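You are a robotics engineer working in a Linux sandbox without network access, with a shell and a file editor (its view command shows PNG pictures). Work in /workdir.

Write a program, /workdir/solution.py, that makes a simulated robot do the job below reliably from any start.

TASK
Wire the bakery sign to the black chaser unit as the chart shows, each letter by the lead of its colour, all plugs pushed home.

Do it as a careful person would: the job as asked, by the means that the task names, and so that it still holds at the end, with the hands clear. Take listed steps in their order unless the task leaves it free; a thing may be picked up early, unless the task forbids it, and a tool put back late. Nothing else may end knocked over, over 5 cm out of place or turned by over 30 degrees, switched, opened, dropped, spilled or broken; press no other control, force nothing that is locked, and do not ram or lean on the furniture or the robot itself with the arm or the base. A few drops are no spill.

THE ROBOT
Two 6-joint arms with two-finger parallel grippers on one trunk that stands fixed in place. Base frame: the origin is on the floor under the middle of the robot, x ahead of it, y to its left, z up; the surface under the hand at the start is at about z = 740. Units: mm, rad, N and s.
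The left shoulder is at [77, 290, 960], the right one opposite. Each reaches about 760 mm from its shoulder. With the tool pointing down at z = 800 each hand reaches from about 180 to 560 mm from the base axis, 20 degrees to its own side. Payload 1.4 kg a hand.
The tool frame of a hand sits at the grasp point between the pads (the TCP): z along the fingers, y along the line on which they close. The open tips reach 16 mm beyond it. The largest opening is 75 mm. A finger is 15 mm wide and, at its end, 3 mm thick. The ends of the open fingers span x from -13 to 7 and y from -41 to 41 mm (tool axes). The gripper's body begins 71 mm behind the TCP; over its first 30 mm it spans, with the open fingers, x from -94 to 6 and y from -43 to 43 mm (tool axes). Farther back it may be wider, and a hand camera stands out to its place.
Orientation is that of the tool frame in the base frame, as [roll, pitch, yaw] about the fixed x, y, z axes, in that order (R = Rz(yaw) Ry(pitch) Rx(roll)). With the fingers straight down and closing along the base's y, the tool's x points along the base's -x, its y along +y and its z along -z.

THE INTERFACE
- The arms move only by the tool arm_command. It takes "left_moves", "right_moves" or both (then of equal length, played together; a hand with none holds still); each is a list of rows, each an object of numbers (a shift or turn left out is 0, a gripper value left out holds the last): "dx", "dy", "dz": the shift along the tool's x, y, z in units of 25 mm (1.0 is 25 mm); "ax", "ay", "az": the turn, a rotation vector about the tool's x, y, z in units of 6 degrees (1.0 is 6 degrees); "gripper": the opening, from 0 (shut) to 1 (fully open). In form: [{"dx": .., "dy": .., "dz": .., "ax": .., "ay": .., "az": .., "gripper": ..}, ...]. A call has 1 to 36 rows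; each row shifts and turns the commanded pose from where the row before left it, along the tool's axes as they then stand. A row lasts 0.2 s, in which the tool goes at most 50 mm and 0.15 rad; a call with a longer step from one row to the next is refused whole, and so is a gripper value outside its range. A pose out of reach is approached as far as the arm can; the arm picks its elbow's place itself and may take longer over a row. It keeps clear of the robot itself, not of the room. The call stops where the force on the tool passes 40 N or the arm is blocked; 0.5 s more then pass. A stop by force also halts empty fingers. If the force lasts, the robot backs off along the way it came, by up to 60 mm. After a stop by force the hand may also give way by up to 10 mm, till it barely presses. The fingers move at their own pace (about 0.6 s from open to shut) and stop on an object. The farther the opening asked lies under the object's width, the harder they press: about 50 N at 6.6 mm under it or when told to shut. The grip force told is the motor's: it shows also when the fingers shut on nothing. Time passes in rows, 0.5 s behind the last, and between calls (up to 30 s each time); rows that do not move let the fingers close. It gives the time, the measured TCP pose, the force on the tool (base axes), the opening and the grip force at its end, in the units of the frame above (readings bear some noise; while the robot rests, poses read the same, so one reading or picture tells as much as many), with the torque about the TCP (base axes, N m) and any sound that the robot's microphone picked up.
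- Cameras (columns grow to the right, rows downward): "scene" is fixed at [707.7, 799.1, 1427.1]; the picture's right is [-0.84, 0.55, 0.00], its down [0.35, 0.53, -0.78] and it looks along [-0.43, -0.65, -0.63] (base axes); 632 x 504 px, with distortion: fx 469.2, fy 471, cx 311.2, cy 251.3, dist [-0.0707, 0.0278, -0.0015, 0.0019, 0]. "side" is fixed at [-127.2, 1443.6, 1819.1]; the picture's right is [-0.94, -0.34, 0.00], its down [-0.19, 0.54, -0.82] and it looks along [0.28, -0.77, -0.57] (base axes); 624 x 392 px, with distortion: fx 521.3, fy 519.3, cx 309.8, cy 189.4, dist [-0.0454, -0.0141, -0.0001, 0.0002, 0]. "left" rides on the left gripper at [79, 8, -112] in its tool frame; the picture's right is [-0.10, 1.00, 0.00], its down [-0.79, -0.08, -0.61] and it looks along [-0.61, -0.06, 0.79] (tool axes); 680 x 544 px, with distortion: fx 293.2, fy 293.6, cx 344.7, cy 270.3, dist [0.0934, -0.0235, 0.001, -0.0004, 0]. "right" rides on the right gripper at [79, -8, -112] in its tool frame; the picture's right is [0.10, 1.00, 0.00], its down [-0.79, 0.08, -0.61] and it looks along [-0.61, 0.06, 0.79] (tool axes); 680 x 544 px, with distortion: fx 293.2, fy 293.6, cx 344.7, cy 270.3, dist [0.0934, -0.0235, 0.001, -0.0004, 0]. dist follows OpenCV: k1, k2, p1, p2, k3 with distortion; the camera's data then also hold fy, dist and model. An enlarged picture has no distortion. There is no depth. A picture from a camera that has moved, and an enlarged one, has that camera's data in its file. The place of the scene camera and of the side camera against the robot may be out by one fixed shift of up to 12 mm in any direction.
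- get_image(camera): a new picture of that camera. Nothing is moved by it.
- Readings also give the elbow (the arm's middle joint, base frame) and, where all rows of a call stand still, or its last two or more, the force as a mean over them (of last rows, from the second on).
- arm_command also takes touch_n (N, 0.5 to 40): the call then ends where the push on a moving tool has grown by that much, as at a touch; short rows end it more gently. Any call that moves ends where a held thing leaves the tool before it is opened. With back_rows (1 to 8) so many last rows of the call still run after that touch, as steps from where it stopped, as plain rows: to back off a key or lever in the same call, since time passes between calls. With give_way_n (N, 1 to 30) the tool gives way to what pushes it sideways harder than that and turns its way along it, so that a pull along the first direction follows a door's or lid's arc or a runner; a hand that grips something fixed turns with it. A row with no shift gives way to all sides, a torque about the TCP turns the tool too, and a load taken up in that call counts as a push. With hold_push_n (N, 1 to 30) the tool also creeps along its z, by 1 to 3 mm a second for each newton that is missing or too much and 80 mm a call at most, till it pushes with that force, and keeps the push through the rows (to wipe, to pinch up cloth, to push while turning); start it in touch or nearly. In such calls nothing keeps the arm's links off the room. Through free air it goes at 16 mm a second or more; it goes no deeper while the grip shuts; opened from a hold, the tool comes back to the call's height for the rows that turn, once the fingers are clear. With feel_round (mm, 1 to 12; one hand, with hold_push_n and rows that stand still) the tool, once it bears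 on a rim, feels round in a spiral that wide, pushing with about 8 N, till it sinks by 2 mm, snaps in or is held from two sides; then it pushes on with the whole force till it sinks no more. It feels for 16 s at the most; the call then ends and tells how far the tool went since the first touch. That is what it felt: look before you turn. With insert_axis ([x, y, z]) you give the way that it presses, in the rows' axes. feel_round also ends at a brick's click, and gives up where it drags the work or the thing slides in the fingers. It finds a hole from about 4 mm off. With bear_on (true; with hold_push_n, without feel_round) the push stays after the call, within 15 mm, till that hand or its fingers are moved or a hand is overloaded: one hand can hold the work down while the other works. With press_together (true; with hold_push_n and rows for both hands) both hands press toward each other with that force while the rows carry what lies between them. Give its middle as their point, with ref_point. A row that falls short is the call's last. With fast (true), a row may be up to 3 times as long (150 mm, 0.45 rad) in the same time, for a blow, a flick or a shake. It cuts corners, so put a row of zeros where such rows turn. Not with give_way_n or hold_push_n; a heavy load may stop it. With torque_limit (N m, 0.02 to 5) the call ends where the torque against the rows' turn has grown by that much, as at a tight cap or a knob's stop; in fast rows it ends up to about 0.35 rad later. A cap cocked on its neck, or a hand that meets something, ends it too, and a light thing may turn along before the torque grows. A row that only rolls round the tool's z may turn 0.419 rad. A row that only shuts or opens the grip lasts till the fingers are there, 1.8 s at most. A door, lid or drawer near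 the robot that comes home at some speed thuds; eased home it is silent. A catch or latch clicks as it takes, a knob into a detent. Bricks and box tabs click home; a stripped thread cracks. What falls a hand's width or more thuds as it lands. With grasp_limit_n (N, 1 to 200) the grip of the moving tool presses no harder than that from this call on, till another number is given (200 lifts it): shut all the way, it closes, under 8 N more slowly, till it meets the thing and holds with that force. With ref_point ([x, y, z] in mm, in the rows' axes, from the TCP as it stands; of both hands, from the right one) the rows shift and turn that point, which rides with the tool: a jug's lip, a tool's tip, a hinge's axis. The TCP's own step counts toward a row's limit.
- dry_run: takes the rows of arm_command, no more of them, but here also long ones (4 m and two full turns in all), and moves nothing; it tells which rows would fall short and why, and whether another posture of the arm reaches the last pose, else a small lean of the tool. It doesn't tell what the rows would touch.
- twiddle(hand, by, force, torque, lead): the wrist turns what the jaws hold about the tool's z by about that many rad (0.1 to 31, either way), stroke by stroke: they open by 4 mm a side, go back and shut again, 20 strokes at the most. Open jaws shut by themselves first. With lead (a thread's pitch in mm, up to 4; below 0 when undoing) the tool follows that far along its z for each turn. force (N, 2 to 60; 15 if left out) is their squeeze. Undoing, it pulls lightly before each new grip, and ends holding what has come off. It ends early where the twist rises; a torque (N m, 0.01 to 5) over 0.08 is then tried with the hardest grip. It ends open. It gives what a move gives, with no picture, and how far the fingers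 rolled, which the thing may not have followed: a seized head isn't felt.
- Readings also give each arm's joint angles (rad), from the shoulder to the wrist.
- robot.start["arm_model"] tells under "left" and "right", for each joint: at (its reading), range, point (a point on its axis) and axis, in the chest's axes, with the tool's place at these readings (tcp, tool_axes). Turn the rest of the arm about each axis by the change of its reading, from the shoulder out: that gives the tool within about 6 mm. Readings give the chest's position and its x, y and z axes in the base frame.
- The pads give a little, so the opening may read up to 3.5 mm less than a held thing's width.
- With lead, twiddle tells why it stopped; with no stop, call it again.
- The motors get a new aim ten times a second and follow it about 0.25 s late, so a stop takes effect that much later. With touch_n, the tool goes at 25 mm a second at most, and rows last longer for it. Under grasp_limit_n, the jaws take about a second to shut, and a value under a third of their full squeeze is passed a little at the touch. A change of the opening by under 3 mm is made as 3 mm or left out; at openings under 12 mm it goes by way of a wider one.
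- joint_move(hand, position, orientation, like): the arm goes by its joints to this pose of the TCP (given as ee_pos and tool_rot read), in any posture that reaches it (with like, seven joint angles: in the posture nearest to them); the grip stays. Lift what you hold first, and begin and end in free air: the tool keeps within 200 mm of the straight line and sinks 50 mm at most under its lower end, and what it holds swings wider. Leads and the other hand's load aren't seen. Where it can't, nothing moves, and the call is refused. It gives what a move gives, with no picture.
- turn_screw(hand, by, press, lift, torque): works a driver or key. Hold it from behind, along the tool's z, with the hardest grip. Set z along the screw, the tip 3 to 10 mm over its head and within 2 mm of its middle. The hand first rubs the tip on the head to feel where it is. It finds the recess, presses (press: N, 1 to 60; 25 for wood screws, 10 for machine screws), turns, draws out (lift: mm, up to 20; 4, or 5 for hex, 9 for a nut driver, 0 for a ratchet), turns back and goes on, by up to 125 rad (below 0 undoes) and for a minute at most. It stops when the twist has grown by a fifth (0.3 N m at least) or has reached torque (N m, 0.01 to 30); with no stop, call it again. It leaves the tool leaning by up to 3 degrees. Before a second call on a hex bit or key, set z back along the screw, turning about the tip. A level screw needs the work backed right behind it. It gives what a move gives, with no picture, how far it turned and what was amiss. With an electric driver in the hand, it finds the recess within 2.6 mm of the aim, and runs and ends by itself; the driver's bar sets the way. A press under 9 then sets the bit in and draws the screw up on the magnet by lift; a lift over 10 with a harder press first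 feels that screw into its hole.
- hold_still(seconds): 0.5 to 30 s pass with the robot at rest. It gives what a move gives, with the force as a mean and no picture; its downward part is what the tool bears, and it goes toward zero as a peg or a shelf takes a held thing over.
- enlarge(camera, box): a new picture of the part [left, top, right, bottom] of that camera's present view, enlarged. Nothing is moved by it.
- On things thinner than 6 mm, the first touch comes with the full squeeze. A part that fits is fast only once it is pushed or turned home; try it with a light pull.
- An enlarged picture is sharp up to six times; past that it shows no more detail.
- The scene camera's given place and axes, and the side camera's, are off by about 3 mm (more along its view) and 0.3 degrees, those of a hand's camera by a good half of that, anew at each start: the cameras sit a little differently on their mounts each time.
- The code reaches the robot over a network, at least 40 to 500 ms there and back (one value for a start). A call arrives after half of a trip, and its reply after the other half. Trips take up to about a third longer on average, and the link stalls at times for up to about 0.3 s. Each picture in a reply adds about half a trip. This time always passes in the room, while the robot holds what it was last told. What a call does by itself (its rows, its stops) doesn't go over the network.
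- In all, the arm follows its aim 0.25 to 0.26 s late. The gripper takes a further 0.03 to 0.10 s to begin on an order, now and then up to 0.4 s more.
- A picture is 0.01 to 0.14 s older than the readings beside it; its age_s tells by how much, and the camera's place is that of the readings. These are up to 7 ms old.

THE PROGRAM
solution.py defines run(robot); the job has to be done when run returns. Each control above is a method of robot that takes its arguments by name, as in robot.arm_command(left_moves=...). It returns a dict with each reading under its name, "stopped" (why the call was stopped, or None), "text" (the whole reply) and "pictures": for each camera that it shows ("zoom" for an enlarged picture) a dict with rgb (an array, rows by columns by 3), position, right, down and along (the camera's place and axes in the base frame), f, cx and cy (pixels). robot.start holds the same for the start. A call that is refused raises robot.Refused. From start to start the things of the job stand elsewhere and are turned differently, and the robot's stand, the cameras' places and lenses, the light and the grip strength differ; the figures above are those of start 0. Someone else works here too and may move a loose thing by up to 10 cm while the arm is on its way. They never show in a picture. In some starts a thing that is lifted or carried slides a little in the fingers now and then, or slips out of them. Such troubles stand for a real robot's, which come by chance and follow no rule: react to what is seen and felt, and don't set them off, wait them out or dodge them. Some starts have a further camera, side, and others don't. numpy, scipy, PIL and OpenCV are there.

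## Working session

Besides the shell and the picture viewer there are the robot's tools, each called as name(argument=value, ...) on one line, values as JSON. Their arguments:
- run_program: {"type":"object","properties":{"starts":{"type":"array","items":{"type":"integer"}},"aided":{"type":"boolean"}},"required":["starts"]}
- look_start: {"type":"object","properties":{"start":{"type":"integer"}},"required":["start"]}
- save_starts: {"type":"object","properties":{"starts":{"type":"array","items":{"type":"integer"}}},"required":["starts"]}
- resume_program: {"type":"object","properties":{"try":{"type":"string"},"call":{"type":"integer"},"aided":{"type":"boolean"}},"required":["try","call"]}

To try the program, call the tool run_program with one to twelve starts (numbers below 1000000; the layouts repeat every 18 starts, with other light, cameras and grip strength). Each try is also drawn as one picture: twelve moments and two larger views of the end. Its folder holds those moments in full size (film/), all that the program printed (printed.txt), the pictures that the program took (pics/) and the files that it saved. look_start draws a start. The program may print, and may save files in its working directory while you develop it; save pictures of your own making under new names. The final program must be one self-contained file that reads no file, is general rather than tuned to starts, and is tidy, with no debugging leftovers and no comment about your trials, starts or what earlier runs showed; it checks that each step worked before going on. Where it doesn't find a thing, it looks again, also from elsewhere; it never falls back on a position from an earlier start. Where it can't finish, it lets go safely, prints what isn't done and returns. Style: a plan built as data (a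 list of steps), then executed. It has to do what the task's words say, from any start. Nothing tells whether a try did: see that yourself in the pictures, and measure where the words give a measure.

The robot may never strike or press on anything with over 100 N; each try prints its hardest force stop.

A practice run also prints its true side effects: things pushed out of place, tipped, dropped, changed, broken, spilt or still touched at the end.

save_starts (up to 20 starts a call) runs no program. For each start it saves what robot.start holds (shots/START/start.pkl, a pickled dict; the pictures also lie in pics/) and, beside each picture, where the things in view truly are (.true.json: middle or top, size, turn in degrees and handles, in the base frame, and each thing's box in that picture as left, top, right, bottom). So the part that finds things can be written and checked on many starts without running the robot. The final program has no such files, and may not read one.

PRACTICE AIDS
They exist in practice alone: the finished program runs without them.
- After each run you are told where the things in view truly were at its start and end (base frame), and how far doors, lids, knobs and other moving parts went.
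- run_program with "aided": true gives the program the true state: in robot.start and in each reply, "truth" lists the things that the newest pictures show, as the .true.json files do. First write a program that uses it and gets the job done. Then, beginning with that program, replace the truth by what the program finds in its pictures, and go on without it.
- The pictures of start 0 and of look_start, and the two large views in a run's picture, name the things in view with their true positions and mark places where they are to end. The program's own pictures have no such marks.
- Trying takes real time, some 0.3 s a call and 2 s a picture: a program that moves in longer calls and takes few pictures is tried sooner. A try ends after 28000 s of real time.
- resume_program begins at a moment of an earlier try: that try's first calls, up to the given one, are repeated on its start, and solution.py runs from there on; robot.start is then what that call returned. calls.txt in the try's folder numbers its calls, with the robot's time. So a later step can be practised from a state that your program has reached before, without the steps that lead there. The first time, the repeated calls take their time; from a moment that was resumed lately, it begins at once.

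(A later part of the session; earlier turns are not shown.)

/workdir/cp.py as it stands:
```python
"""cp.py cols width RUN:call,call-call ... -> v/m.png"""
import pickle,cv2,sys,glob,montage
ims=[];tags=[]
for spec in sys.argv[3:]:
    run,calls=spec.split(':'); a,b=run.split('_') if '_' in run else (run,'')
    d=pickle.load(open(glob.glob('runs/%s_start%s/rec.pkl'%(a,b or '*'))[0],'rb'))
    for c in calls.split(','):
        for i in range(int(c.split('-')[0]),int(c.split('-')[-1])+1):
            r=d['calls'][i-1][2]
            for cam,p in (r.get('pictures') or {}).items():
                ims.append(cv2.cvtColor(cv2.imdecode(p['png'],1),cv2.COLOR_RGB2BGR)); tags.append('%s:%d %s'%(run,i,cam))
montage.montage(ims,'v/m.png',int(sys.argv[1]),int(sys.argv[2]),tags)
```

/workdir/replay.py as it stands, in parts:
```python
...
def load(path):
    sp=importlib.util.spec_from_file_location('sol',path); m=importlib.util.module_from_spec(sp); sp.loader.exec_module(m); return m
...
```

run_program(starts=[108,115,117,119,120,122], aided=false)

```text
start 108: the program ran to its end; ended at 894 s after 527 calls; force stops 0; side effects: none; picture: runs/038_start108/film.png
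truly, at the start (base frame, mm): green jumper lead middle [465.0, -312.0, 743.0]; green barrel plug middle [313.0, -290.0, 746.0], turned -98.0 degrees; green barrel plug middle [616.0, -333.0, 746.0], turned -98.0 degrees; red jumper lead middle [444.0, 435.0, 743.0]; red barrel plug middle [296.0, 472.0, 746.0], turned -104.0 degrees; red barrel plug middle [593.0, 399.0, 746.0], turned -104.0 degrees; yellow jumper lead middle [346.0, -350.0, 743.0]; yellow barrel plug middle [193.0, -341.0, 746.0], turned -93.0 degrees; yellow barrel plug middle [499.0, -359.0, 746.0], turned -93.0 degrees; blue jumper lead middle [483.0, 293.0, 743.0]; blue barrel plug middle [330.0, 286.0, 746.0], turned -87.0 degrees; blue barrel plug middle [636.0, 302.0, 746.0], turned -87.0 degrees; white jumper lead middle [355.0, 350.0, 743.0]; white barrel plug middle [202.0, 345.0, 746.0], turned -88.0 degrees; white barrel plug middle [508.0, 356.0, 746.0], turned -88.0 degrees; orange jumper lead middle [431.0, -240.0, 743.0]
truly, at the end (base frame, mm): green jumper lead middle [323.0, 207.0, 782.0]; green barrel plug middle [282.0, 139.0, 788.0], turned -11.0 degrees; green barrel plug middle [443.0, 245.0, 770.0], turned -90.0 degrees; red jumper lead middle [340.0, 105.0, 784.0]; red barrel plug middle [282.0, 100.0, 788.0], turned -163.0 degrees; red barrel plug middle [443.0, 163.0, 770.0], turned 51.0 degrees; yellow jumper lead middle [335.0, 97.0, 780.0]; yellow barrel plug middle [281.0, 59.0, 789.0], turned -16.0 degrees; yellow barrel plug middle [443.0, 81.0, 770.0], turned -90.0 degrees; blue jumper lead middle [341.0, -19.0, 777.0]; blue barrel plug middle [282.0, 20.0, 788.0], turned -173.0 degrees; blue barrel plug middle [443.0, -1.0, 770.0], turned -90.0 degrees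; white jumper lead middle [335.0, -56.0, 777.0]; white barrel plug middle [282.0, -20.0, 788.0], turned -176.0 degrees; white barrel plug middle [443.0, -83.0, 769.0], turned -89.0 degrees; orange jumper lead middle [337.0, -94.0, 783.0]
plug the orange lead into output 6: the plug does not turn in the fingers
All twelve plugs are home.
 yC:.13 yS:.13 bC:..21 bS:.19 wC:.13 wS:.19 rC:.13 rS:..16 gC:.17 gS:.13 oC:T.13 oS:.13

start 115: the program ran to its end; ended at 1568 s after 753 calls; force stops 0; side effects: none; picture: runs/038_start115/film.png
truly, at the start (base frame, mm): green jumper lead middle [539.0, -375.0, 743.0]; green barrel plug middle [388.0, -387.0, 746.0], turned -95.0 degrees; green barrel plug middle [690.0, -354.0, 746.0], turned -89.0 degrees; red jumper lead middle [410.0, 342.0, 743.0]; red barrel plug middle [257.0, 357.0, 746.0], turned -95.0 degrees; red barrel plug middle [562.0, 329.0, 746.0], turned -95.0 degrees; yellow jumper lead middle [432.0, -449.0, 743.0]; yellow barrel plug middle [280.0, -426.0, 746.0], turned -98.0 degrees; yellow barrel plug middle [584.0, -471.0, 746.0], turned -98.0 degrees; blue jumper lead middle [403.0, 233.0, 743.0]; blue barrel plug middle [250.0, 236.0, 746.0], turned -93.0 degrees; blue barrel plug middle [556.0, 241.0, 746.0], turned -85.0 degrees; white jumper lead middle [495.0, 248.0, 743.0]; white barrel plug middle [350.0, 296.0, 746.0], turned -108.0 degrees; white barrel plug middle [641.0, 200.0, 746.0], turned -109.0 degrees; orange jumper lead middle [436.0, -361.0, 744.0]
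truly, at the end (base frame, mm): green jumper lead middle [375.0, 106.0, 779.0]; green barrel plug middle [332.0, 40.0, 788.0], turned -22.0 degrees; green barrel plug middle [493.0, 145.0, 770.0], turned -90.0 degrees; red jumper lead middle [391.0, 3.0, 786.0]; red barrel plug middle [331.0, 0.0, 788.0], turned -138.0 degrees; red barrel plug middle [493.0, 63.0, 770.0], turned 5.0 degrees; yellow jumper lead middle [381.0, 4.0, 786.0]; yellow barrel plug middle [332.0, -40.0, 788.0], turned 1.0 degrees; yellow barrel plug middle [493.0, -19.0, 770.0], turned -91.0 degrees; blue jumper lead middle [386.0, -61.0, 781.0]; blue barrel plug middle [493.0, -101.0, 769.0], turned 3.0 degrees; blue barrel plug middle [331.0, -80.0, 788.0], turned -108.0 degrees; white jumper lead middle [390.0, -142.0, 774.0]; white barrel plug middle [331.0, -119.0, 788.0], turned -147.0 degrees; white barrel plug middle [493.0, -183.0, 769.0], turned -91.0 degrees; orange jumper lead middle [390.0, -195.0, 780.0]
plug the blue lead into output 4: the plug does not go in
All twelve plugs are home.
 bC:.............................32!T.13 bS:(anew).17sss.13 yC:.17 yS:...13 wC:.17 wS:.16 rC:.17 rS:..13 gC:.17 gS:.16 oC:.17 oS:.16

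start 117: the program ran to its end; ended at 869 s after 503 calls; force stops 0; side effects: none; picture: runs/038_start117/film.png
truly, at the start (base frame, mm): green jumper lead middle [547.0, -306.0, 748.0]; green barrel plug middle [405.0, -251.0, 746.0], turned 157.0 degrees; green barrel plug middle [697.0, -337.0, 746.0], turned -149.0 degrees; red jumper lead middle [489.0, 331.0, 743.0]; red barrel plug middle [343.0, 376.0, 747.0], turned -109.0 degrees; red barrel plug middle [638.0, 297.0, 746.0], turned -102.0 degrees; yellow jumper lead middle [444.0, -306.0, 743.0]; yellow barrel plug middle [299.0, -257.0, 746.0], turned -106.0 degrees; yellow barrel plug middle [591.0, -348.0, 746.0], turned -101.0 degrees; blue jumper lead middle [398.0, 275.0, 743.0]; blue barrel plug middle [245.0, 280.0, 746.0], turned -92.0 degrees; blue barrel plug middle [552.0, 272.0, 746.0], turned -92.0 degrees; white jumper lead middle [405.0, 357.0, 743.0]; white barrel plug middle [252.0, 361.0, 746.0], turned -93.0 degrees; white barrel plug middle [559.0, 357.0, 746.0], turned -91.0 degrees; orange jumper lead middle [426.0, -305.0, 744.0]
truly, at the end (base frame, mm): green jumper lead middle [380.0, 146.0, 778.0]; green barrel plug middle [332.0, 89.0, 788.0], turned -126.0 degrees; green barrel plug middle [493.0, 195.0, 770.0], turned -90.0 degrees; red jumper lead middle [392.0, 55.0, 786.0]; red barrel plug middle [332.0, 50.0, 788.0], turned -149.0 degrees; red barrel plug middle [493.0, 113.0, 770.0], turned 4.0 degrees; yellow jumper lead middle [389.0, 46.0, 779.0]; yellow barrel plug middle [331.0, 9.0, 788.0], turned -42.0 degrees; yellow barrel plug middle [493.0, 31.0, 770.0], turned -90.0 degrees; blue jumper lead middle [389.0, -24.0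, 775.0]; blue barrel plug middle [332.0, -30.0, 788.0], turned -141.0 degrees; blue barrel plug middle [493.0, -51.0, 769.0], turned -179.0 degrees; white jumper lead middle [390.0, -93.0, 778.0]; white barrel plug middle [332.0, -70.0, 788.0], turned -145.0 degrees; white barrel plug middle [493.0, -133.0, 770.0], turned 155.0 degrees; orange jumper lead middle [392.0, -147.0, 779.0]
All twelve plugs are home.
 yC:.21 yS:.13 bC:.17 bS:.16 wC:..13 wS:.13 rC:.17 rS:.13 gC:.13 gS:.19 oC:.13 oS:.13

start 119: the program ran to its end; ended at 1190 s after 704 calls; force stops 0; side effects: none; picture: runs/038_start119/film.png
truly, at the start (base frame, mm): green jumper lead middle [360.0, -296.0, 743.0]; green barrel plug middle [208.0, -288.0, 746.0], turned -89.0 degrees; green barrel plug middle [511.0, -321.0, 746.0], turned -103.0 degrees; red jumper lead middle [449.0, 412.0, 743.0]; red barrel plug middle [296.0, 399.0, 746.0], turned -85.0 degrees; red barrel plug middle [602.0, 426.0, 746.0], turned -85.0 degrees; yellow jumper lead middle [462.0, -286.0, 745.0]; yellow barrel plug middle [322.0, -346.0, 747.0], turned -64.0 degrees; yellow barrel plug middle [610.0, -251.0, 746.0], turned -86.0 degrees; blue jumper lead middle [392.0, 280.0, 743.0]; blue barrel plug middle [245.0, 235.0, 746.0], turned -73.0 degrees; blue barrel plug middle [538.0, 326.0, 746.0], turned -73.0 degrees; white jumper lead middle [343.0, 377.0, 743.0]; white barrel plug middle [190.0, 382.0, 746.0], turned -92.0 degrees; white barrel plug middle [497.0, 372.0, 746.0], turned -92.0 degrees; orange jumper lead middle [348.0, -245.0, 743.0]
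truly, at the end (base frame, mm): green jumper lead middle [323.0, 207.0, 780.0]; green barrel plug middle [282.0, 139.0, 788.0], turned -10.0 degrees; green barrel plug middle [443.0, 245.0, 770.0], turned -90.0 degrees; red jumper lead middle [338.0, 102.0, 789.0]; red barrel plug middle [281.0, 100.0, 791.0], turned -177.0 degrees; red barrel plug middle [443.0, 163.0, 770.0], turned 5.0 degrees; yellow jumper lead middle [325.0, 98.0, 782.0]; yellow barrel plug middle [282.0, 60.0, 788.0], turned 1.0 degrees; yellow barrel plug middle [442.0, 81.0, 770.0], turned -91.0 degrees; blue jumper lead middle [321.0, -17.0, 784.0]; blue barrel plug middle [281.0, 20.0, 788.0], turned -173.0 degrees; blue barrel plug middle [443.0, -1.0, 770.0], turned 46.0 degrees; white jumper lead middle [342.0, -49.0, 777.0]; white barrel plug middle [443.0, -83.0, 770.0], turned -138.0 degrees; white barrel plug middle [282.0, -19.0, 788.0], turned -85.0 degrees; orange jumper lead middle [339.0, -95.0, 780.0]
plug the white lead into output 5: the plug does not turn in the fingers
plug the white lead into letter R: the plug is not where it was
plug the white lead into letter R: the plug is not where it was
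plug the red lead into output 2: the plug does not look home
plug the red lead into output 2: the plug does not look home
plug the red lead into output 2: the plug does not look home
Not done: plug the red lead into output 2
 yC:.17 yS:.13 bC:.17 bS:..16 wC:T.21 wS:TTs.16 rC:.29 rS:.19 gC:.17 gS:.19 oC:.21 oS:.16 rC:32! rC:32!

start 120: the program ran to its end; ended at 988 s after 537 calls; force stops 0; side effects: none; picture: runs/038_start120/film.png
truly, at the start (base frame, mm): green jumper lead middle [540.0, -296.0, 743.0]; green barrel plug middle [388.0, -282.0, 746.0], turned -95.0 degrees; green barrel plug middle [693.0, -309.0, 746.0], turned -95.0 degrees; red jumper lead middle [580.0, 373.0, 743.0]; red barrel plug middle [427.0, 382.0, 747.0], turned -86.0 degrees; red barrel plug middle [728.0, 338.0, 746.0], turned -108.0 degrees; yellow jumper lead middle [474.0, -355.0, 743.0]; yellow barrel plug middle [321.0, -368.0, 746.0], turned -85.0 degrees; yellow barrel plug middle [626.0, -342.0, 746.0], turned -85.0 degrees; blue jumper lead middle [472.0, 297.0, 743.0]; blue barrel plug middle [321.0, 276.0, 746.0], turned -81.0 degrees; blue barrel plug middle [624.0, 318.0, 746.0], turned -82.0 degrees; white jumper lead middle [452.0, 392.0, 743.0]; white barrel plug middle [318.0, 466.0, 746.0], turned -119.0 degrees; white barrel plug middle [592.0, 332.0, 746.0], turned -109.0 degrees; orange jumper lead middle [564.0, -237.0, 743.0]
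truly, at the end (base frame, mm): green jumper lead middle [439.0, 173.0, 780.0]; green barrel plug middle [382.0, 140.0, 789.0], turned -148.0 degrees; green barrel plug middle [543.0, 245.0, 769.0], turned 90.0 degrees; red jumper lead middle [443.0, 103.0, 778.0]; red barrel plug middle [381.0, 100.0, 788.0], turned -139.0 degrees; red barrel plug middle [543.0, 163.0, 769.0], turned -1.0 degrees; yellow jumper lead middle [447.0, 46.0, 775.0]; yellow barrel plug middle [381.0, 60.0, 788.0], turned -42.0 degrees; yellow barrel plug middle [543.0, 81.0, 770.0], turned -90.0 degrees; blue jumper lead middle [440.0, 29.0, 778.0]; blue barrel plug middle [382.0, 21.0, 788.0], turned -131.0 degrees; blue barrel plug middle [542.0, -1.0, 769.0], turned -175.0 degrees; white jumper lead middle [442.0, -38.0, 774.0]; white barrel plug middle [382.0, -20.0, 788.0], turned -136.0 degrees; white barrel plug middle [543.0, -83.0, 769.0], turned -90.0 degrees; orange jumper lead middle [443.0, -98.0, 779.0]
All twelve plugs are home.
 yC:.21 yS:.13 bC:.17 bS:..13 wC:.13 wS:.13 rC:..21 rS:.13 gC:s..21 gS:...16 oC:.17 oS:.16

start 122: the program ran to its end; ended at 1042 s after 523 calls; force stops 0; side effects: none; picture: runs/038_start122/film.png
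truly, at the start (base frame, mm): green jumper lead middle [519.0, -202.0, 743.0]; green barrel plug middle [366.0, -190.0, 746.0], turned -94.0 degrees; green barrel plug middle [672.0, -212.0, 746.0], turned -94.0 degrees; red jumper lead middle [456.0, 520.0, 743.0]; red barrel plug middle [303.0, 525.0, 746.0], turned -92.0 degrees; red barrel plug middle [609.0, 517.0, 746.0], turned -92.0 degrees; yellow jumper lead middle [396.0, -256.0, 743.0]; yellow barrel plug middle [243.0, -264.0, 746.0], turned -87.0 degrees; yellow barrel plug middle [549.0, -246.0, 746.0], turned -87.0 degrees; blue jumper lead middle [399.0, 423.0, 743.0]; blue barrel plug middle [246.0, 423.0, 746.0], turned -90.0 degrees; blue barrel plug middle [552.0, 424.0, 746.0], turned -90.0 degrees; white jumper lead middle [536.0, 471.0, 743.0]; white barrel plug middle [385.0, 497.0, 746.0], turned -100.0 degrees; white barrel plug middle [687.0, 446.0, 746.0], turned -100.0 degrees; orange jumper lead middle [461.0, -138.0, 743.0]
truly, at the end (base frame, mm): green jumper lead middle [389.0, 272.0, 789.0]; green barrel plug middle [332.0, 241.0, 788.0], turned -161.0 degrees; green barrel plug middle [493.0, 345.0, 770.0], turned 90.0 degrees; red jumper lead middle [392.0, 203.0, 791.0]; red barrel plug middle [332.0, 200.0, 788.0], turned -153.0 degrees; red barrel plug middle [493.0, 263.0, 770.0], turned 3.0 degrees; yellow jumper lead middle [383.0, 203.0, 787.0]; yellow barrel plug middle [332.0, 160.0, 788.0], turned -29.0 degrees; yellow barrel plug middle [493.0, 181.0, 769.0], turned -169.0 degrees; blue jumper lead middle [388.0, 126.0, 778.0]; blue barrel plug middle [331.0, 120.0, 788.0], turned -122.0 degrees; blue barrel plug middle [493.0, 99.0, 770.0], turned -178.0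 degrees; white jumper lead middle [392.0, 66.0, 774.0]; white barrel plug middle [332.0, 80.0, 788.0], turned -127.0 degrees; white barrel plug middle [493.0, 17.0, 770.0], turned -91.0 degrees; orange jumper lead middle [392.0, 10.0, 787.0]
All twelve plugs are home.
 yC:.17 yS:.13 bC:..21 bS:.19 wC:.17 wS:.19 rC:.13 rS:..19 gC:s.13 gS:.13 oC:.17 oS:.13
```

```bash
cd /workdir && grep -n "red lead into output" -A32 runs/038_start119/log.txt | cut -c1-200 | head -120
```

```text
110: 313 ===== plug the red lead into output 2 t=560
111- 315 survey left red [('0.97', 'rig [ 13.5 358.9 -29.6] h -172'), ('0.48', 'rig [286.1 383.2 -29.6] h 8')] None
112- 315 take left Take(way=-1, tilt=-10, roll=0, back=10.5, opening=30, skew=0)
113- 317 close look 1.00 q 0.95 rig [ 14.1 360.1 -29.6] h -174 moved [0.6 1.2 0.1]
114- 321 shut 12.50 off [-0.3 -1.3 -0.5]
115- 327 in hand 0.79 c [ 4.6  0.7 11.3] g 79.7 tip [27.2  0.8 15.5] guess c [ 4.6  0.  12.6] g 79.8
116- 332 pivoted [ 51.  111.8   2.7] 12.90
117- 335 in hand 0.93 c [-5.9  0.7 18.9] g 29.5 tip [ 5.4  0.8 38.9] guess c [-1.5  0.7 18.2] g 24.0
118- 335 landing [ 95.  224.5 -29.6] 25
119- 339 in hand 0.79 c [-6.  -0.7 18.9] g 29.7 tip [ 5.4 -0.6 38.9] guess c [-5.9  0.7 18.9] g 29.5
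120- 341 insert left chaser spin -87
121- 346 face: last 0.6 light 1.9 pressed 2.7 [ 7.1 -1.5] [ 2.7  6.8 -3.7] [ 0.3  1.  13.6]
122- 349 peck [0.  1.8] landed [-0.7  1.6] gain 3.0 [5.7 0.  0.3]
123- 350    shove 13: depth 6.4 [ 8.3 -0.2  1.3] 12.20
124- 351    shove 17: depth 6.8 [8.7 0.2 1.2] 12.20
125- 352    shove 21: depth 6.9 [ 8.8 -0.8  1.9] 12.20
126- 353    shove 25: depth 6.7 [8.6 0.1 1.2] 12.20
127- 354    [heard: snap]
128- 354    shove 29: depth 9.1 [10.9 -0.6  2.1] 12.20
129- 357 ===== plug the red lead into letter A t=644
130- 359 survey left red [('0.97', 'rig [108.3 166.3 -29.6] h 92')] None
131- 359 take left Take(way=1, tilt=18, roll=0, back=4.6, opening=30, skew=0)
132- 361 close look 1.00 q 0.99 rig [108.8 166.3 -29.8] h 91 moved [ 0.5  0.  -0.2]
133- 366 shut 12.50 off [ 0.2 -2.  -0.6]
134- 369 in hand 0.97 c [-10.6   1.1  15.8] g -72.6 tip [-32.6   1.3  22.7] guess c [-10.1   0.   15.1] g -72.2
135- 371 insert left sign spin 0
136- 376 face: last 3.2 light 3.7 pressed 5.6 [6.3 1.2] [5.6 6.3 2. ] [-11.4   1.9   0. ]
137- 379 peck [ 0.  -1.2] landed [-0.  -0.8] gain 2.7 [8.3 1.8 0.6]
138- 380    shove 13: depth 4.8 [ 8.5  1.7 -0.2] 12.20
139- 381    shove 16: depth 5.6 [9.3 0.6 0.5] 12.20
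140- 382    [heard: snap]
141- 382    shove 19: depth 9.4 [13.1  2.   0.3] 12.20
142- 385 ===== plug the green lead into output 1 t=701
--
216: 569 ===== plug the red lead into output 2 t=1012
217- 573 standing chaser red 0 marks 6 1.00 out 2.5 [0. 0.]
218- 576 standing chaser red -60 marks 6 0.96 out 2.5 [0. 0.]
219- 579 standing chaser red 60 marks 6 0.86 out 2.5 [0. 0.]
220- 584    shove 13: depth 7.0 [ 7.   0.4 -0.5] 12.20
221- 585    shove 17: depth 7.3 [ 7.2  0.8 -0.5] 12.20
222- 586    shove 21: depth 7.4 [ 7.3  0.3 -0.1] 12.20
223- 587    shove 25: depth 7.3 [ 7.3  0.7 -0.3] 12.20
224- 588    shove 29: depth 7.5 [ 7.5  0.2 -0.1] 12.20
225- 589    shove 32: depth 7.3 [ 7.3  1.2 -0.8] 12.20
226- 592 ===== check the plugs t=1058
227- 595 standing chaser green 0 marks 6 0.94 out -1.0 [-1.5  0. ]
228- 597 standing chaser red 0 marks 6 1.00 out 3.0 [0. 0.]
229- 600 standing chaser red -60 marks 6 0.98 out 3.0 [0. 0.]
230- 603 standing chaser red 60 marks 6 0.88 out 3.0 [0. 0.]
231- 606 standing chaser yellow 0 marks 6 1.00 out -0.0 [0. 0.]
232- 609 standing chaser blue 0 marks 6 1.00 out -0.5 [0. 0.]
233- 613 standing chaser white 0 marks 6 0.71 out -0.0 [0. 0.]
234- 615 standing chaser orange 0 marks 6 0.85 out 0.5 [ 0.  -1.5]
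235- 619 standing sign green 0 marks 0 1.00 out -1.5 [0. 0.]
236- 621 standing sign red 0 marks 0 1.00 out -1.5 [0. 0.]
237- 623 standing sign yellow 0 marks 0 0.98 out -0.5 [0. 0.]
238- 627 standing sign blue 0 marks 0 0.94 out -0.5 [0.  1.5]
239- 629 standing sign white 0 marks 0 0.50 out -0.0 [1.5 0. ]
240- 632 standing sign white -60 marks 0 0.68 out -2.0 [0. 0.]
241- 635 standing sign orange 0 marks 0 0.94 out -0.5 [1.5 0. ]
242: 635 ===== plug the red lead into output 2 t=1099
243- 639 standing chaser red 0 marks 6 1.00 out 2.5 [0. 0.]
244- 642 standing chaser red -60 marks 6 0.98 out 2.5 [0. 0.]
245- 645 standing chaser red 60 marks 6 0.87 out 3.0 [0. 0.]
246- 652    shove 13: depth 7.1 [ 7.   1.4 -0.5] 12.20
247- 653    shove 17: depth 7.4 [ 7.3  1.3 -0.6] 12.20
248- 654    shove 21: depth 7.4 [7.2 0.3 0.1] 12.20
249- 655    shove 25: depth 7.2 [ 7.1  1.2 -0.5] 11.80
250- 656    shove 29: depth 7.7 [ 7.5  0.5 -0.2] 11.80
251- 657    shove 32: depth 9.0 [ 8.9  1.  -1.5] 12.20
252- 660 ===== check the plugs t=1146
253- 663 standing chaser green 0 marks 6 0.99 out -0.0 [0. 0.]
254- 665 standing chaser red 0 marks 6 1.00 out 3.0 [0. 0.]
255- 668 standing chaser red -60 marks 6 0.97 out 3.5 [0. 0.]
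256- 671 standing chaser red 60 marks 6 0.89 out 3.0 [0. 0.]
257- 674 standing chaser yellow 0 marks 6 1.00 out -0.0 [0. 0.]
258- 677 standing chaser blue 0 marks 6 1.00 out -0.5 [0. 0.]
259- 681 standing chaser white 0 marks 6 0.72 out 0.5 [0. 0.]
260- 683 standing chaser orange 0 marks 6 0.83 out 0.5 [ 0.  -1.5]
261- 687 standing sign green 0 marks 0 1.00 out -1.5 [0. 0.]
262- 689 standing sign red 0 marks 0 1.00 out -2.5 [0. 0.]
263- 691 standing sign yellow 0 marks 0 1.00 out -0.0 [0. 0.]
264- 695 standing sign blue 0 marks 0 0.94 out -0.5 [0.  1.5]
265- 697 standing sign white 0 marks 0 0.51 out -0.0 [1.5 0. ]
266- 700 standing sign white -60 marks 0 0.69 out -2.0 [0. 0.]
267- 703 standing sign orange 0 marks 0 0.96 out -1.5 [0. 0.]
268- 703 ===== take the hands away t=1187
269- 704  yC:.17 yS:.13 bC:.17 bS:..16 wC:T.21 wS:TTs.16 rC:.29 rS:.19 gC:.17 gS:.19 oC:.21 oS:.16 rC:32! rC:32!
```

```bash
cd /workdir && sed -n 1,110p runs/038_start115/log.txt | cut -c1-190
```

```text
   0 ===== find the chaser and the sign t=0
  38 ===== read the chart t=58
  40 ===== find the leads t=63
  46 sides {'red': np.float64(1.0), 'blue': np.float64(1.0), 'white': np.float64(1.0), 'orange': np.float64(-1.0), 'yellow': np.float64(-1.0), 'green': np.float64(-1.0)} {'red': 0.9969316604
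  46 ===== plug the blue lead into output 4 t=77
  49 survey left blue [('0.99', 'rig [-82.1 294.8 -29.6] h 178'), ('0.87', 'rig [221.2 300.4 -29.6] h 4')] None
  49 take left Take(way=-1, tilt=-10, roll=0, back=10.5, opening=30, skew=0)
  51 close look 1.00 q 0.87 rig [-79.9 295.5 -29.4] h 178 moved [2.2 0.7 0.2]
  56 shut 12.50 off [-0.6  0.7  0.8]
  62 in hand 0.83 c [ 6.4  1.5 12.1] g 79.8 tip [29.1  1.3 16.2] guess c [ 4.3  0.  13.6] g 79.9
  67 pivoted [ 44.7 112.3   6.5] 12.80
  70 in hand 0.61 c [-9.6  0.9 19.8] g 20.0 tip [-1.8  1.1 41.5] guess c [-1.2  1.5 20.2] g 24.0
  70 landing [  65.  -198.5  -29.6] 48
  74 in hand 0.77 c [-9.1  0.9 18.9] g 37.6 tip [ 4.9  1.2 37.1] guess c [-9.6  0.9 19.8] g 20.0
  76 insert left chaser spin -70
  82 face: last 3.3 light 3.3 pressed 4.4 [ 6.5 -0.3] [ 4.4  5.3 -2.7] [ 0.6  0.4 11.5]
  85 peck [0. 4.] landed [1.  5.2] gain 0.2 [ 4.6 -1.1  3.3]
  88 peck [-0.2  3.5] landed [-1.1  5.3] gain -0.2 [ 4.2 -2.4  3.6]
  91 peck [0. 3.] landed [ 0.3 -0.1] gain -0.2 [ 4.2 -0.9 -2. ]
  94 peck [0. 3.] landed [0.3 1.9] gain -0.1 [ 4.3 -1.7  1.2]
  97 peck [-0.2  3.5] landed [-1.1  3.4] gain -0.2 [ 4.2 -2.   2.2]
 100 peck [1.  3.5] landed [1.1 3.3] gain 0.2 [4.6 0.2 1.6]
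 103 peck [0.  4.2] landed [-0.2  4.7] gain -0.2 [ 4.2 -0.1  2.4]
 106 peck [-1.5  2. ] landed [-2.2  1.1] gain -0.4 [ 4.  -3.8 -0.2]
 109 peck [2.2 3.8] landed [1.3 4.1] gain 0.0 [4.4 1.2 2.5]
 112 peck [-2.   3.5] landed [-2.5  4. ] gain 0.2 [ 4.6 -3.3  2.8]
 115 peck [2. 2.] landed [4.2 2.4] gain -0.1 [4.3 2.7 0.3]
 118 peck [1.8 2. ] landed [2.  2.9] gain 0.0 [ 4.4  2.2 -0.4]
 121 peck [-0.8  2.2] landed [-1.3  2.8] gain 0.2 [ 4.6 -1.   0.5]
 124 peck [2.5 6. ] landed [3.  4.3] gain 0.2 [4.6 2.  3.1]
 128 in hand 0.52 c [-11.3   0.4  21. ] g 37.5 tip [ 2.7  0.4 39.3] guess c [-9.1  0.9 18.9] g 37.6
 130 insert left chaser spin -70
 135 face: last 2.8 light 3.4 pressed 4.6 [ 5.3 -2.7] [ 4.6  5.7 -4.4] [ 0.3  0.2 11.6]
 138 peck [0. 4.] landed [0.1 2.8] gain -0.1 [ 4.5 -0.5  2.3]
 141 peck [0. 5.] landed [-0.7  4.8] gain -0.2 [ 4.4 -1.3  3.5]
 144 peck [1.  4.8] landed [0.3 5.2] gain -0.1 [4.5 1.  3.7]
 147 peck [1.5 3.8] landed [3.3 4.6] gain -0.2 [4.4 2.2 2.7]
 150 peck [-1.2  2.8] landed [-2.6  0.8] gain 0.1 [ 4.7 -3.7 -0.9]
 153 peck [1.2 3.5] landed [1.  4.1] gain 0.1 [4.7 1.  3. ]
 156 peck [-1.5  3. ] landed [-0.5  4.4] gain -0.2 [ 4.4 -0.7  2.8]
 159 peck [-1.2  2.5] landed [-0.5  1.6] gain -0.1 [ 4.5 -0.9  0.1]
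 162 peck [-2.   3.2] landed [-3.3  4.5] gain -0.3 [ 4.3 -4.2  2.6]
 165 peck [1.8 2.2] landed [2.7 2.3] gain 0.1 [ 4.7  0.7 -0.3]
 168 peck [-1.8  3. ] landed [-3.8  4.3] gain -0.4 [ 4.2 -4.9  1.5]
 171 peck [-1.8  3. ] landed [-2.   3.6] gain -0.3 [ 4.3 -5.3  0.2]
 174 peck [1.  1.5] landed [1.4 1.5] gain -0.1 [ 4.5 -0.5 -0.3]
 177 peck [1.8 6. ] landed [1.2 6.4] gain 0.3 [4.9 1.  5.2]
 181 in hand 0.56 c [-11.1   0.7  22.4] g 19.7 tip [-3.3  0.7 44. ] guess c [-9.1  0.9 18.9] g 37.6
 183 insert left chaser spin -70
 189 face: last 3.8 light 3.9 pressed 4.6 [7.  1.1] [ 4.6  6.6 -4.2] [-0.4 -0.7 11.7]
 192 peck [0. 2.] landed [-0.1  3.2] gain 1.6 [ 6.2 -0.3  1.3]
 193    shove 13: depth 2.7 [ 6.6 -0.7  2. ] 11.90
 194    shove 17: depth 2.4 [6.3 0.6 1.8] 11.90
 195    shove 21: depth 2.8 [ 6.7 -0.6  2.1] 11.90
 196    shove 25: depth 3.1 [ 7.  -0.7  2.4] 11.90
 197    shove 29: depth 4.0 [7.9 0.5 2.1] 11.90
 198    shove 32: depth 5.8 [ 9.7 -0.2  7.1] 11.90
 205 TROUBLE the plug does not go in
 211 survey left blue [('0.98', 'rig [ 54.4 199.4 -29.6] h -41'), ('0.62', 'rig [ 95.6  38.1 -29.6] h -92')] None
 212 close look 0.72 q 0.78 rig [ 94.5  38.8 -29.5] h -94 moved [-1.1  0.8  0.2]
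 214 survey left blue [('0.96', 'rig [ 96.1  38.3 -29.6] h -92')] None
 214 take right Take(way=-1, tilt=-10, roll=0, back=10.5, opening=30, skew=0)
 217 close look 1.00 q 0.98 rig [ 95.7  40.9 -29.6] h -94 moved [-0.3  2.6 -0. ]
 222 shut 12.20 off [4.5 3.4 2.8]
 228 in hand 0.78 c [ 8.8 -1.9 16.1] g 81.4 tip [31.5 -1.5 19.5] guess c [ 8.3  0.  16.3] g 81.4
 233 pivoted [  49.3 -111.     2.2] 12.80
 236 in hand 0.83 c [-4.3 -1.2 25.2] g 22.6 tip [ 4.5 -1.2 46.5] guess c [-3.5 -1.9 24.4] g 24.0
 236 landing [  95.  -184.5  -29.6] 25
 240 in hand 0.80 c [-2.9 -0.8 23.3] g 22.9 tip [ 6.1 -0.8 44.5] guess c [-4.3 -1.2 25.2] g 22.6
 242 insert right chaser spin 56
 247 face: last -0.8 light -0.4 pressed 0.4 [ 8.2 -0.3] [ 0.4  8.2 -1.7] [-2.2 -2.4 13. ]
 250 peck [ 0.  -0.2] landed [-0.4 -0.4] gain 3.6 [ 4.   0.9 -1.5]
 251    [heard: snap]
 251    shove 13: depth 9.5 [ 9.   1.  -0.3] 11.90
 254 ===== plug the blue lead into letter E t=544
 256 survey right blue [('0.99', 'rig [ 67.2 -55.5 -29.6] h 145')] None
 264    [heard: pop]
 267 in hand 0.88 c [-5.9 -0.7 19.7] g 25.4 tip [ 4.  -0.4 40.5] guess c [-4.  0. 20.] g 24.0
 267 landing [  95.  -184.5  -29.6] 25
 271 in hand 0.79 c [-4.8 -0.3 18.4] g 25.4 tip [ 5.  -0.  39.2] guess c [-5.9 -0.7 19.7] g 25.4
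 273 insert right chaser spin 71
 278 face: last -0.8 light -0.5 pressed 0.2 [ 8.4 -1.3] [ 0.2  9.8 -1.9] [-1.3 -1.9 12.7]
 281 peck [ 0.  -0.5] landed [ 1.4 -2.3] gain 3.4 [ 3.6  3.  -2.5]
 282    shove 13: depth 6.4 [ 5.9  0.1 -3. ] 11.90
 283    [heard: snap]
 283    shove 17: depth 8.6 [ 8.1  1.2 -1.7] 11.90
 288 survey right blue [('0.98', 'rig [ 64.3 -42.4 -29.6] h 154')] None
 288 shift right Take(way=-1, tilt=0, roll=0, back=5, opening=26, skew=0) to rig [ 111.1 -113.2  -29.6] h -86 (0, -18, 18)
 290 close look 1.00 q 0.84 rig [ 64.9 -42.1 -29.5] h 158 moved [0.7 0.3 0.2]
 295 shut 12.80 off [-0.9  1.  -0.3]
 303 survey right blue [('0.98', 'rig [  94.3 -112.8  -29.6] h -143')] None
 303 shift right Take(way=-1, tilt=15, roll=0, back=5, opening=26, skew=0) to rig [ 122.1 -165.5  -29.6] h -73 (0, -18, 18)
 305 close look 1.00 q 0.97 rig [  93.7 -111.4  -29.6] h -145 moved [-0.5  1.4  0. ]
 310 shut 12.80 off [2.2 1.9 0.4]
 318 survey right blue [('0.96', 'rig [ 106.7 -125.1  -29.6] h -125')] None
 318 shift right Take(way=-1, tilt=0, roll=0, back=5, opening=26, skew=0) to rig [ 107.5 -206.2  -29.6] h -60 (0, -18, 18)
 320 close look 1.00 q 0.93 rig [ 107.1 -123.   -29.7] h -126 moved [ 0.4  2.1 -0. ]
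 325 shut 12.80 off [-1.1  2.6 -0.2]
 333 survey right blue [('0.98', 'rig [  85.7 -160.3  -29.6] h -122')] None
 333 take right Take(way=1, tilt=18, roll=0, back=4.6, opening=30, skew=24)
 335 close look 1.00 q 1.00 rig [  84.5 -159.   -29.7] h -122 moved [-1.2  1.3 -0. ]
 340 shut 12.50 off [-1.4 -1.5 -0.6]
 343 in hand 0.79 c [-7.2 -0.5 10.7] g -72.1 tip [-29.   -0.6  17.8] guess c [-5.8  0.  13.6] g -71.6
 345 insert right sign spin 0
 350 face: last -1.5 light -0.6 pressed 0.9 [ 7.9 -0.2] [0.9 6.5 0.8] [-17.6  -5.6   2.1]
 353 peck [0.  0.2] landed [-0.2  1. ] gain 3.5 [ 4.4 -2.3  3.2]
 354    [heard: snap]
 354    shove 13: depth 9.1 [ 8.5 -1.1  2.4] 11.90
 357 ===== plug the yellow lead into output 3 t=758
 359 survey right yellow [('0.86', 'rig [ -50.8 -366.2  -29.6] h 172'), ('0.72', 'rig [ 252.1 -410.8  -29.6] h -5')] None
```

```bash
cd /workdir && grep -n "heard\|stopped" runs/038_start119/log.txt | cut -c1-160; sed -n 140,215p runs/038_start119/log.txt | cut -c1-190; python3 - <<'E'
import pickle
d=pickle.load(open('/workdir/runs/038_start119/rec.pkl','rb'))
for i in list(range(349,360))+list(range(580,593))+list(range(650,660)):
    n,k,r=d['calls'][i-1]
    if n=='arm_command': print(i,{a:(b if not a.endswith('moves') else len(b)) for a,b in k.items()}, r.get('left_ee_pos'), r.get('left_tool_rot'), r.get('left_grip_width'), r.get('left_grasp_force'), r.get('left_ft_force'), r.get('heard'), [l for l in r['text'].split('\n') if 'hardest' in l])
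E
```

```text
19:  82    [heard: snap]
30: 109    [heard: snap]
46: 152    [heard: snap]
59: 183    [heard: snap]
84: 253    [heard: snap]
108: 310    [heard: snap]
127: 354    [heard: snap]
140: 382    [heard: snap]
156: 425    [heard: snap]
169: 452    [heard: snap]
186: 496    [heard: snap]
198: 522    [heard: snap]
 382    [heard: snap]
 382    shove 19: depth 9.4 [13.1  2.   0.3] 12.20
 385 ===== plug the green lead into output 1 t=701
 388 survey right green [('0.92', 'rig [ -73.  -327.7  -29.6] h -178'), ('0.83', 'rig [ 227.1 -360.8  -29.6] h -7')] None
 388 take right Take(way=-1, tilt=-20, roll=0, back=10.5, opening=30, skew=0)
 390 close look 1.00 q 0.98 rig [ -73.3 -327.7  -29.5] h -179 moved [-0.3 -0.   0.1]
 395 shut 12.50 off [-0.3  0.   1.2]
 401 in hand 0.76 c [ 3.2 -0.3 16.1] g 70.1 tip [24.8 -0.3 23.9] guess c [ 3.2  0.  16.3] g 70.2
 406 pivoted [  48.5 -111.3   -0.4] 12.90
 409 in hand 0.82 c [-6.6 -0.8 21.3] g 27.4 tip [ 4.  -0.9 41.8] guess c [-4.4 -0.3 19.8] g 24.0
 409 landing [ 56.4 255.  -29.6] 48
 413 in hand 0.95 c [-5.8 -0.8 22.6] g 29.4 tip [ 5.5 -0.9 42.6] guess c [-6.6 -0.8 21.3] g 27.4
 415 insert right chaser spin 80
 420 face: last 1.4 light 2.1 pressed 3.1 [ 8.5 -1.5] [ 3.1  9.6 -2.4] [ 0.9  2.5 10.2]
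 423 peck [0. 2.] landed [-1.1  1.3] gain 4.0 [ 7.2  0.9 -0.1]
 424    shove 13: depth 7.7 [ 9.9 -0.3  0.9] 12.20
 425    [heard: snap]
 425    shove 17: depth 8.7 [10.9 -0.5  1.4] 12.20
 428 ===== plug the green lead into letter B t=782
 431 survey left green [('0.98', 'rig [ 67.3 325.  -29.6] h 80')] None
 431 take left Take(way=1, tilt=22, roll=0, back=4.6, opening=30, skew=0)
 433 close look 1.00 q 0.99 rig [ 67.6 326.7 -29.9] h 80 moved [ 0.3  1.6 -0.3]
 436 shut 12.50 off [-1.3  0.4 -0.5]
 439 in hand 0.72 c [-7.1  1.3 15.4] g -68.1 tip [-28.4   1.5  24. ] guess c [-7.2  0.  15.4] g -67.8
 441 insert left sign spin 0
 446 face: last 2.2 light 3.3 pressed 4.7 [7.2 1.1] [4.7 5.9 1.4] [-16.3   1.4   2.5]
 449 peck [ 0. -1.] landed [ 1.9 -0.1] gain 2.2 [6.9 2.4 0.8]
 450    shove 13: depth 4.0 [7.3 2.5 0.1] 12.20
 451    shove 16: depth 5.2 [8.5 1.7 0.3] 12.20
 452    [heard: snap]
 452    shove 19: depth 9.0 [12.3  2.   0. ] 12.20
 455 ===== plug the orange lead into output 6 t=840
 458 survey right orange [('0.97', 'rig [ -85.2 -282.9  -29.6] h 179'), ('0.85', 'rig [ 216.7 -283.3  -29.6] h -10')] None
 458 take right Take(way=-1, tilt=-25, roll=0, back=10.5, opening=30, skew=0)
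 460 close look 1.00 q 0.98 rig [ -85.5 -282.8  -29.2] h 178 moved [-0.4  0.1  0.5]
 465 shut 12.50 off [-0.1  0.   1.1]
 471 in hand 0.91 c [ 4.4 -1.2 14.5] g 65.1 tip [25.3 -1.1 24.2] guess c [ 2.4  0.  16.7] g 65.0
 476 pivoted [  48.6 -111.6    0.8] 12.90
 479 in hand 0.91 c [-5.4 -0.4 20.8] g 24.6 tip [ 4.1 -0.5 41.7] guess c [-1.5 -1.2 19.3] g 24.0
 479 landing [  95.  -264.5  -29.6] 25
 483 in hand 0.75 c [-5.3 -0.5 22. ] g 24.8 tip [ 4.3 -0.6 42.9] guess c [-5.4 -0.4 20.8] g 24.6
 485 insert right chaser spin 79
 490 face: last 1.9 light 2.0 pressed 2.7 [ 8.5 -3.3] [ 2.7  9.3 -4.3] [ 0.1  2.2 13.1]
 493 peck [0.  1.5] landed [0.  0.6] gain 3.0 [ 5.7  1.3 -0.1]
 494    shove 13: depth 5.2 [7.2 0.2 0.5] 12.20
 495    shove 17: depth 5.3 [7.3 0.1 0.7] 12.20
 496    [heard: snap]
 496    shove 21: depth 8.9 [10.9  1.5  1.6] 12.20
 499 ===== plug the orange lead into letter Y t=922
 501 survey right orange [('0.93', 'rig [  96.3 -200.1  -29.6] h -91')] None
 501 take right Take(way=1, tilt=22, roll=0, back=4.6, opening=30, skew=12)
 503 close look 0.99 q 0.99 rig [  96.7 -201.3  -29.7] h -93 moved [ 0.4 -1.3 -0. ]
 507 shut 12.50 off [-1.4 -1.3  0.2]
 510 in hand 0.65 c [-6.6  0.2 14. ] g -68.1 tip [-27.9   0.2  22.6] guess c [-6.   0.  15.2] g -67.9
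 512 insert right sign spin 0
 517 face: last -0.6 light 0.2 pressed 1.7 [ 6.9 -0.5] [ 1.7  5.3 -0. ] [-15.3  -2.4   3.6]
 520 peck [0. 0.] landed [-0.7  1.3] gain 2.5 [ 4.2 -2.   1.8]
 521    shove 13: depth 4.9 [ 5.2 -1.3  0.8] 12.20
 522    [heard: snap]
 522    shove 16: depth 9.1 [ 9.3 -0.5  1.7] 12.20
 525 ===== check the plugs t=970
 529 standing chaser green 0 marks 6 0.94 out -1.0 [-1.5  0. ]
 531 standing chaser red 0 marks 6 1.00 out 3.0 [0. 0.]
 534 standing chaser red -60 marks 6 0.94 out 2.5 [0. 0.]
 537 standing chaser red 60 marks 6 0.86 out 2.5 [0. 0.]
 540 standing chaser yellow 0 marks 6 1.00 out 1.0 [0. 0.]
 543 standing chaser blue 0 marks 6 1.00 out -0.5 [0. 0.]
 547 standing chaser white 0 marks 6 0.72 out 0.5 [0. 0.]
 549 standing chaser orange 0 marks 6 0.86 out 0.5 [ 0.  -1.5]
 553 standing sign green 0 marks 0 1.00 out -1.5 [0. 0.]
 555 standing sign red 0 marks 0 1.00 out -2.5 [0. 0.]
 557 standing sign yellow 0 marks 0 1.00 out -0.0 [0. 0.]
 561 standing sign blue 0 marks 0 0.94 out -0.0 [0.  1.5]
 563 standing sign white 0 marks 0 0.54 out -0.5 [1.5 0. ]
 566 standing sign white -60 marks 0 0.70 out -1.5 [0. 0.]
 569 standing sign orange 0 marks 0 0.99 out -1.5 [0. 0.]
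349 {'left_moves': 3} [279.1, 116.5, 804.8] [-3.101, 0.52, 1.686] 12.2 53.6 [0.6, -0.3, 5.6] None []
350 {'left_moves': 7} [279.0, 115.8, 802.1] [-3.099, 0.529, 1.688] 12.2 53.8 [0.0, 0.2, 8.2] None []
351 {'left_moves': 14} [279.2, 116.0, 801.7] [-3.107, 0.532, 1.681] 12.2 53.6 [-3.1, 0.6, 2.5] None []
352 {'left_moves': 15} [278.5, 115.1, 801.7] [-3.098, 0.527, 1.684] 12.2 53.7 [-1.1, 1.1, 5.8] None []
353 {'left_moves': 16} [279.1, 115.9, 801.8] [-3.108, 0.531, 1.675] 12.2 54.3 [-0.8, -0.1, 2.2] None []
354 {'left_moves': 20} [278.6, 114.7, 799.6] [-3.103, 0.52, 1.681] 12.2 54.3 [0.8, 0.6, 1.7] snap []
355 {'left_moves': 1} [279.2, 115.5, 800.0] [-3.098, 0.527, 1.686] 12.2 53.9 [-0.6, -1.3, 2.2] None []
356 {'left_moves': 2} [279.3, 115.3, 799.5] [-3.098, 0.527, 1.684] 23.9 0.0 [-0.3, -0.4, 2.1] None []
357 {'left_moves': 5} [278.3, 116.1, 845.3] [-3.1, 0.529, 1.684] 23.9 0.1 [-4.2, 1.4, -1.6] None []
358 {'left_moves': 18} [347.2, 264.2, 960.5] [-3.131, -0.113, -3.129] 74.9 0.0 [-4.6, -1.6, -2.8] None []
580 {'left_moves': 21} [280.8, 129.1, 839.7] [-3.114, 0.437, 1.686] 28.1 0.1 [0.4, -1.4, 3.8] None []
582 {'left_moves': 8} [278.2, 114.2, 807.2] [-3.11, 0.426, 1.679] 28.1 0.1 [1.7, 0.6, 2.2] None []
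583 {'left_moves': 2, 'grasp_limit_n': 200} [278.0, 114.3, 806.8] [-3.11, 0.426, 1.679] 12.2 54.5 [0.3, 1.2, 2.9] None []
584 {'left_moves': 7} [278.7, 114.9, 806.4] [-3.11, 0.424, 1.684] 12.2 54.0 [-2.0, 0.9, 8.8] None []
585 {'left_moves': 12} [279.1, 115.2, 806.1] [-3.11, 0.431, 1.681] 12.2 54.1 [-0.5, 1.3, 3.2] None []
586 {'left_moves': 14} [278.8, 114.7, 806.0] [-3.105, 0.429, 1.681] 12.2 54.2 [-0.7, 0.3, 3.3] None []
587 {'left_moves': 17} [278.9, 115.0, 806.0] [-3.114, 0.433, 1.674] 12.2 54.1 [0.9, -0.6, 3.3] None []
588 {'left_moves': 19} [278.6, 114.6, 805.9] [-3.11, 0.426, 1.679] 12.2 53.3 [0.5, 0.2, 3.2] None []
589 {'left_moves': 22} [279.4, 115.5, 806.0] [-3.114, 0.433, 1.677] 12.2 53.7 [1.8, -2.5, 2.4] None []
590 {'left_moves': 1} [278.7, 114.6, 806.0] [-3.112, 0.431, 1.676] 12.2 53.8 [-3.1, 3.0, 3.8] None []
591 {'left_moves': 2} [278.9, 115.0, 806.0] [-3.112, 0.431, 1.677] 23.9 0.0 [-3.8, 0.9, 2.0] None []
592 {'left_moves': 5} [276.7, 116.6, 850.0] [-3.107, 0.427, 1.681] 23.9 0.0 [2.8, -2.5, -1.1] None []
650 {'left_moves': 2} [278.5, 114.5, 806.8] [-3.106, 0.427, 1.686] 27.7 0.1 [1.8, -1.3, -2.2] None []
651 {'left_moves': 2, 'grasp_limit_n': 200} [279.0, 114.1, 806.9] [-3.114, 0.428, 1.681] 12.2 54.1 [4.1, -1.2, -0.4] None []
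652 {'left_moves': 7} [279.6, 115.1, 806.4] [-3.11, 0.428, 1.686] 12.2 53.7 [-3.0, 0.8, 3.8] None []
653 {'left_moves': 12} [279.5, 115.3, 806.1] [-3.11, 0.43, 1.688] 12.2 53.7 [-1.3, -0.6, 1.5] None []
654 {'left_moves': 14} [278.8, 114.5, 806.2] [-3.105, 0.428, 1.686] 12.2 54.1 [-4.1, 3.2, 0.8] None []
655 {'left_moves': 17} [279.4, 115.1, 806.3] [-3.113, 0.428, 1.684] 11.8 53.7 [0.9, -1.1, 1.2] None []
656 {'left_moves': 18} [278.7, 114.6, 805.9] [-3.112, 0.422, 1.683] 11.8 53.7 [-4.5, 1.3, 3.2] None []
657 {'left_moves': 22} [279.0, 116.0, 804.5] [-3.117, 0.426, 1.677] 12.2 53.8 [-0.4, -0.8, -0.1] None []
658 {'left_moves': 1} [279.0, 116.1, 804.5] [-3.114, 0.424, 1.681] 12.2 53.9 [-3.1, -0.2, 3.5] None []
659 {'left_moves': 2} [279.1, 116.0, 804.6] [-3.114, 0.426, 1.681] 23.9 0.0 [-1.4, 1.2, 1.1] None []
```

```bash
cd /workdir && python3 cp.py 3 520 038_119:359,573,576 038_115:70,74,128
```

```text
(no output)
```

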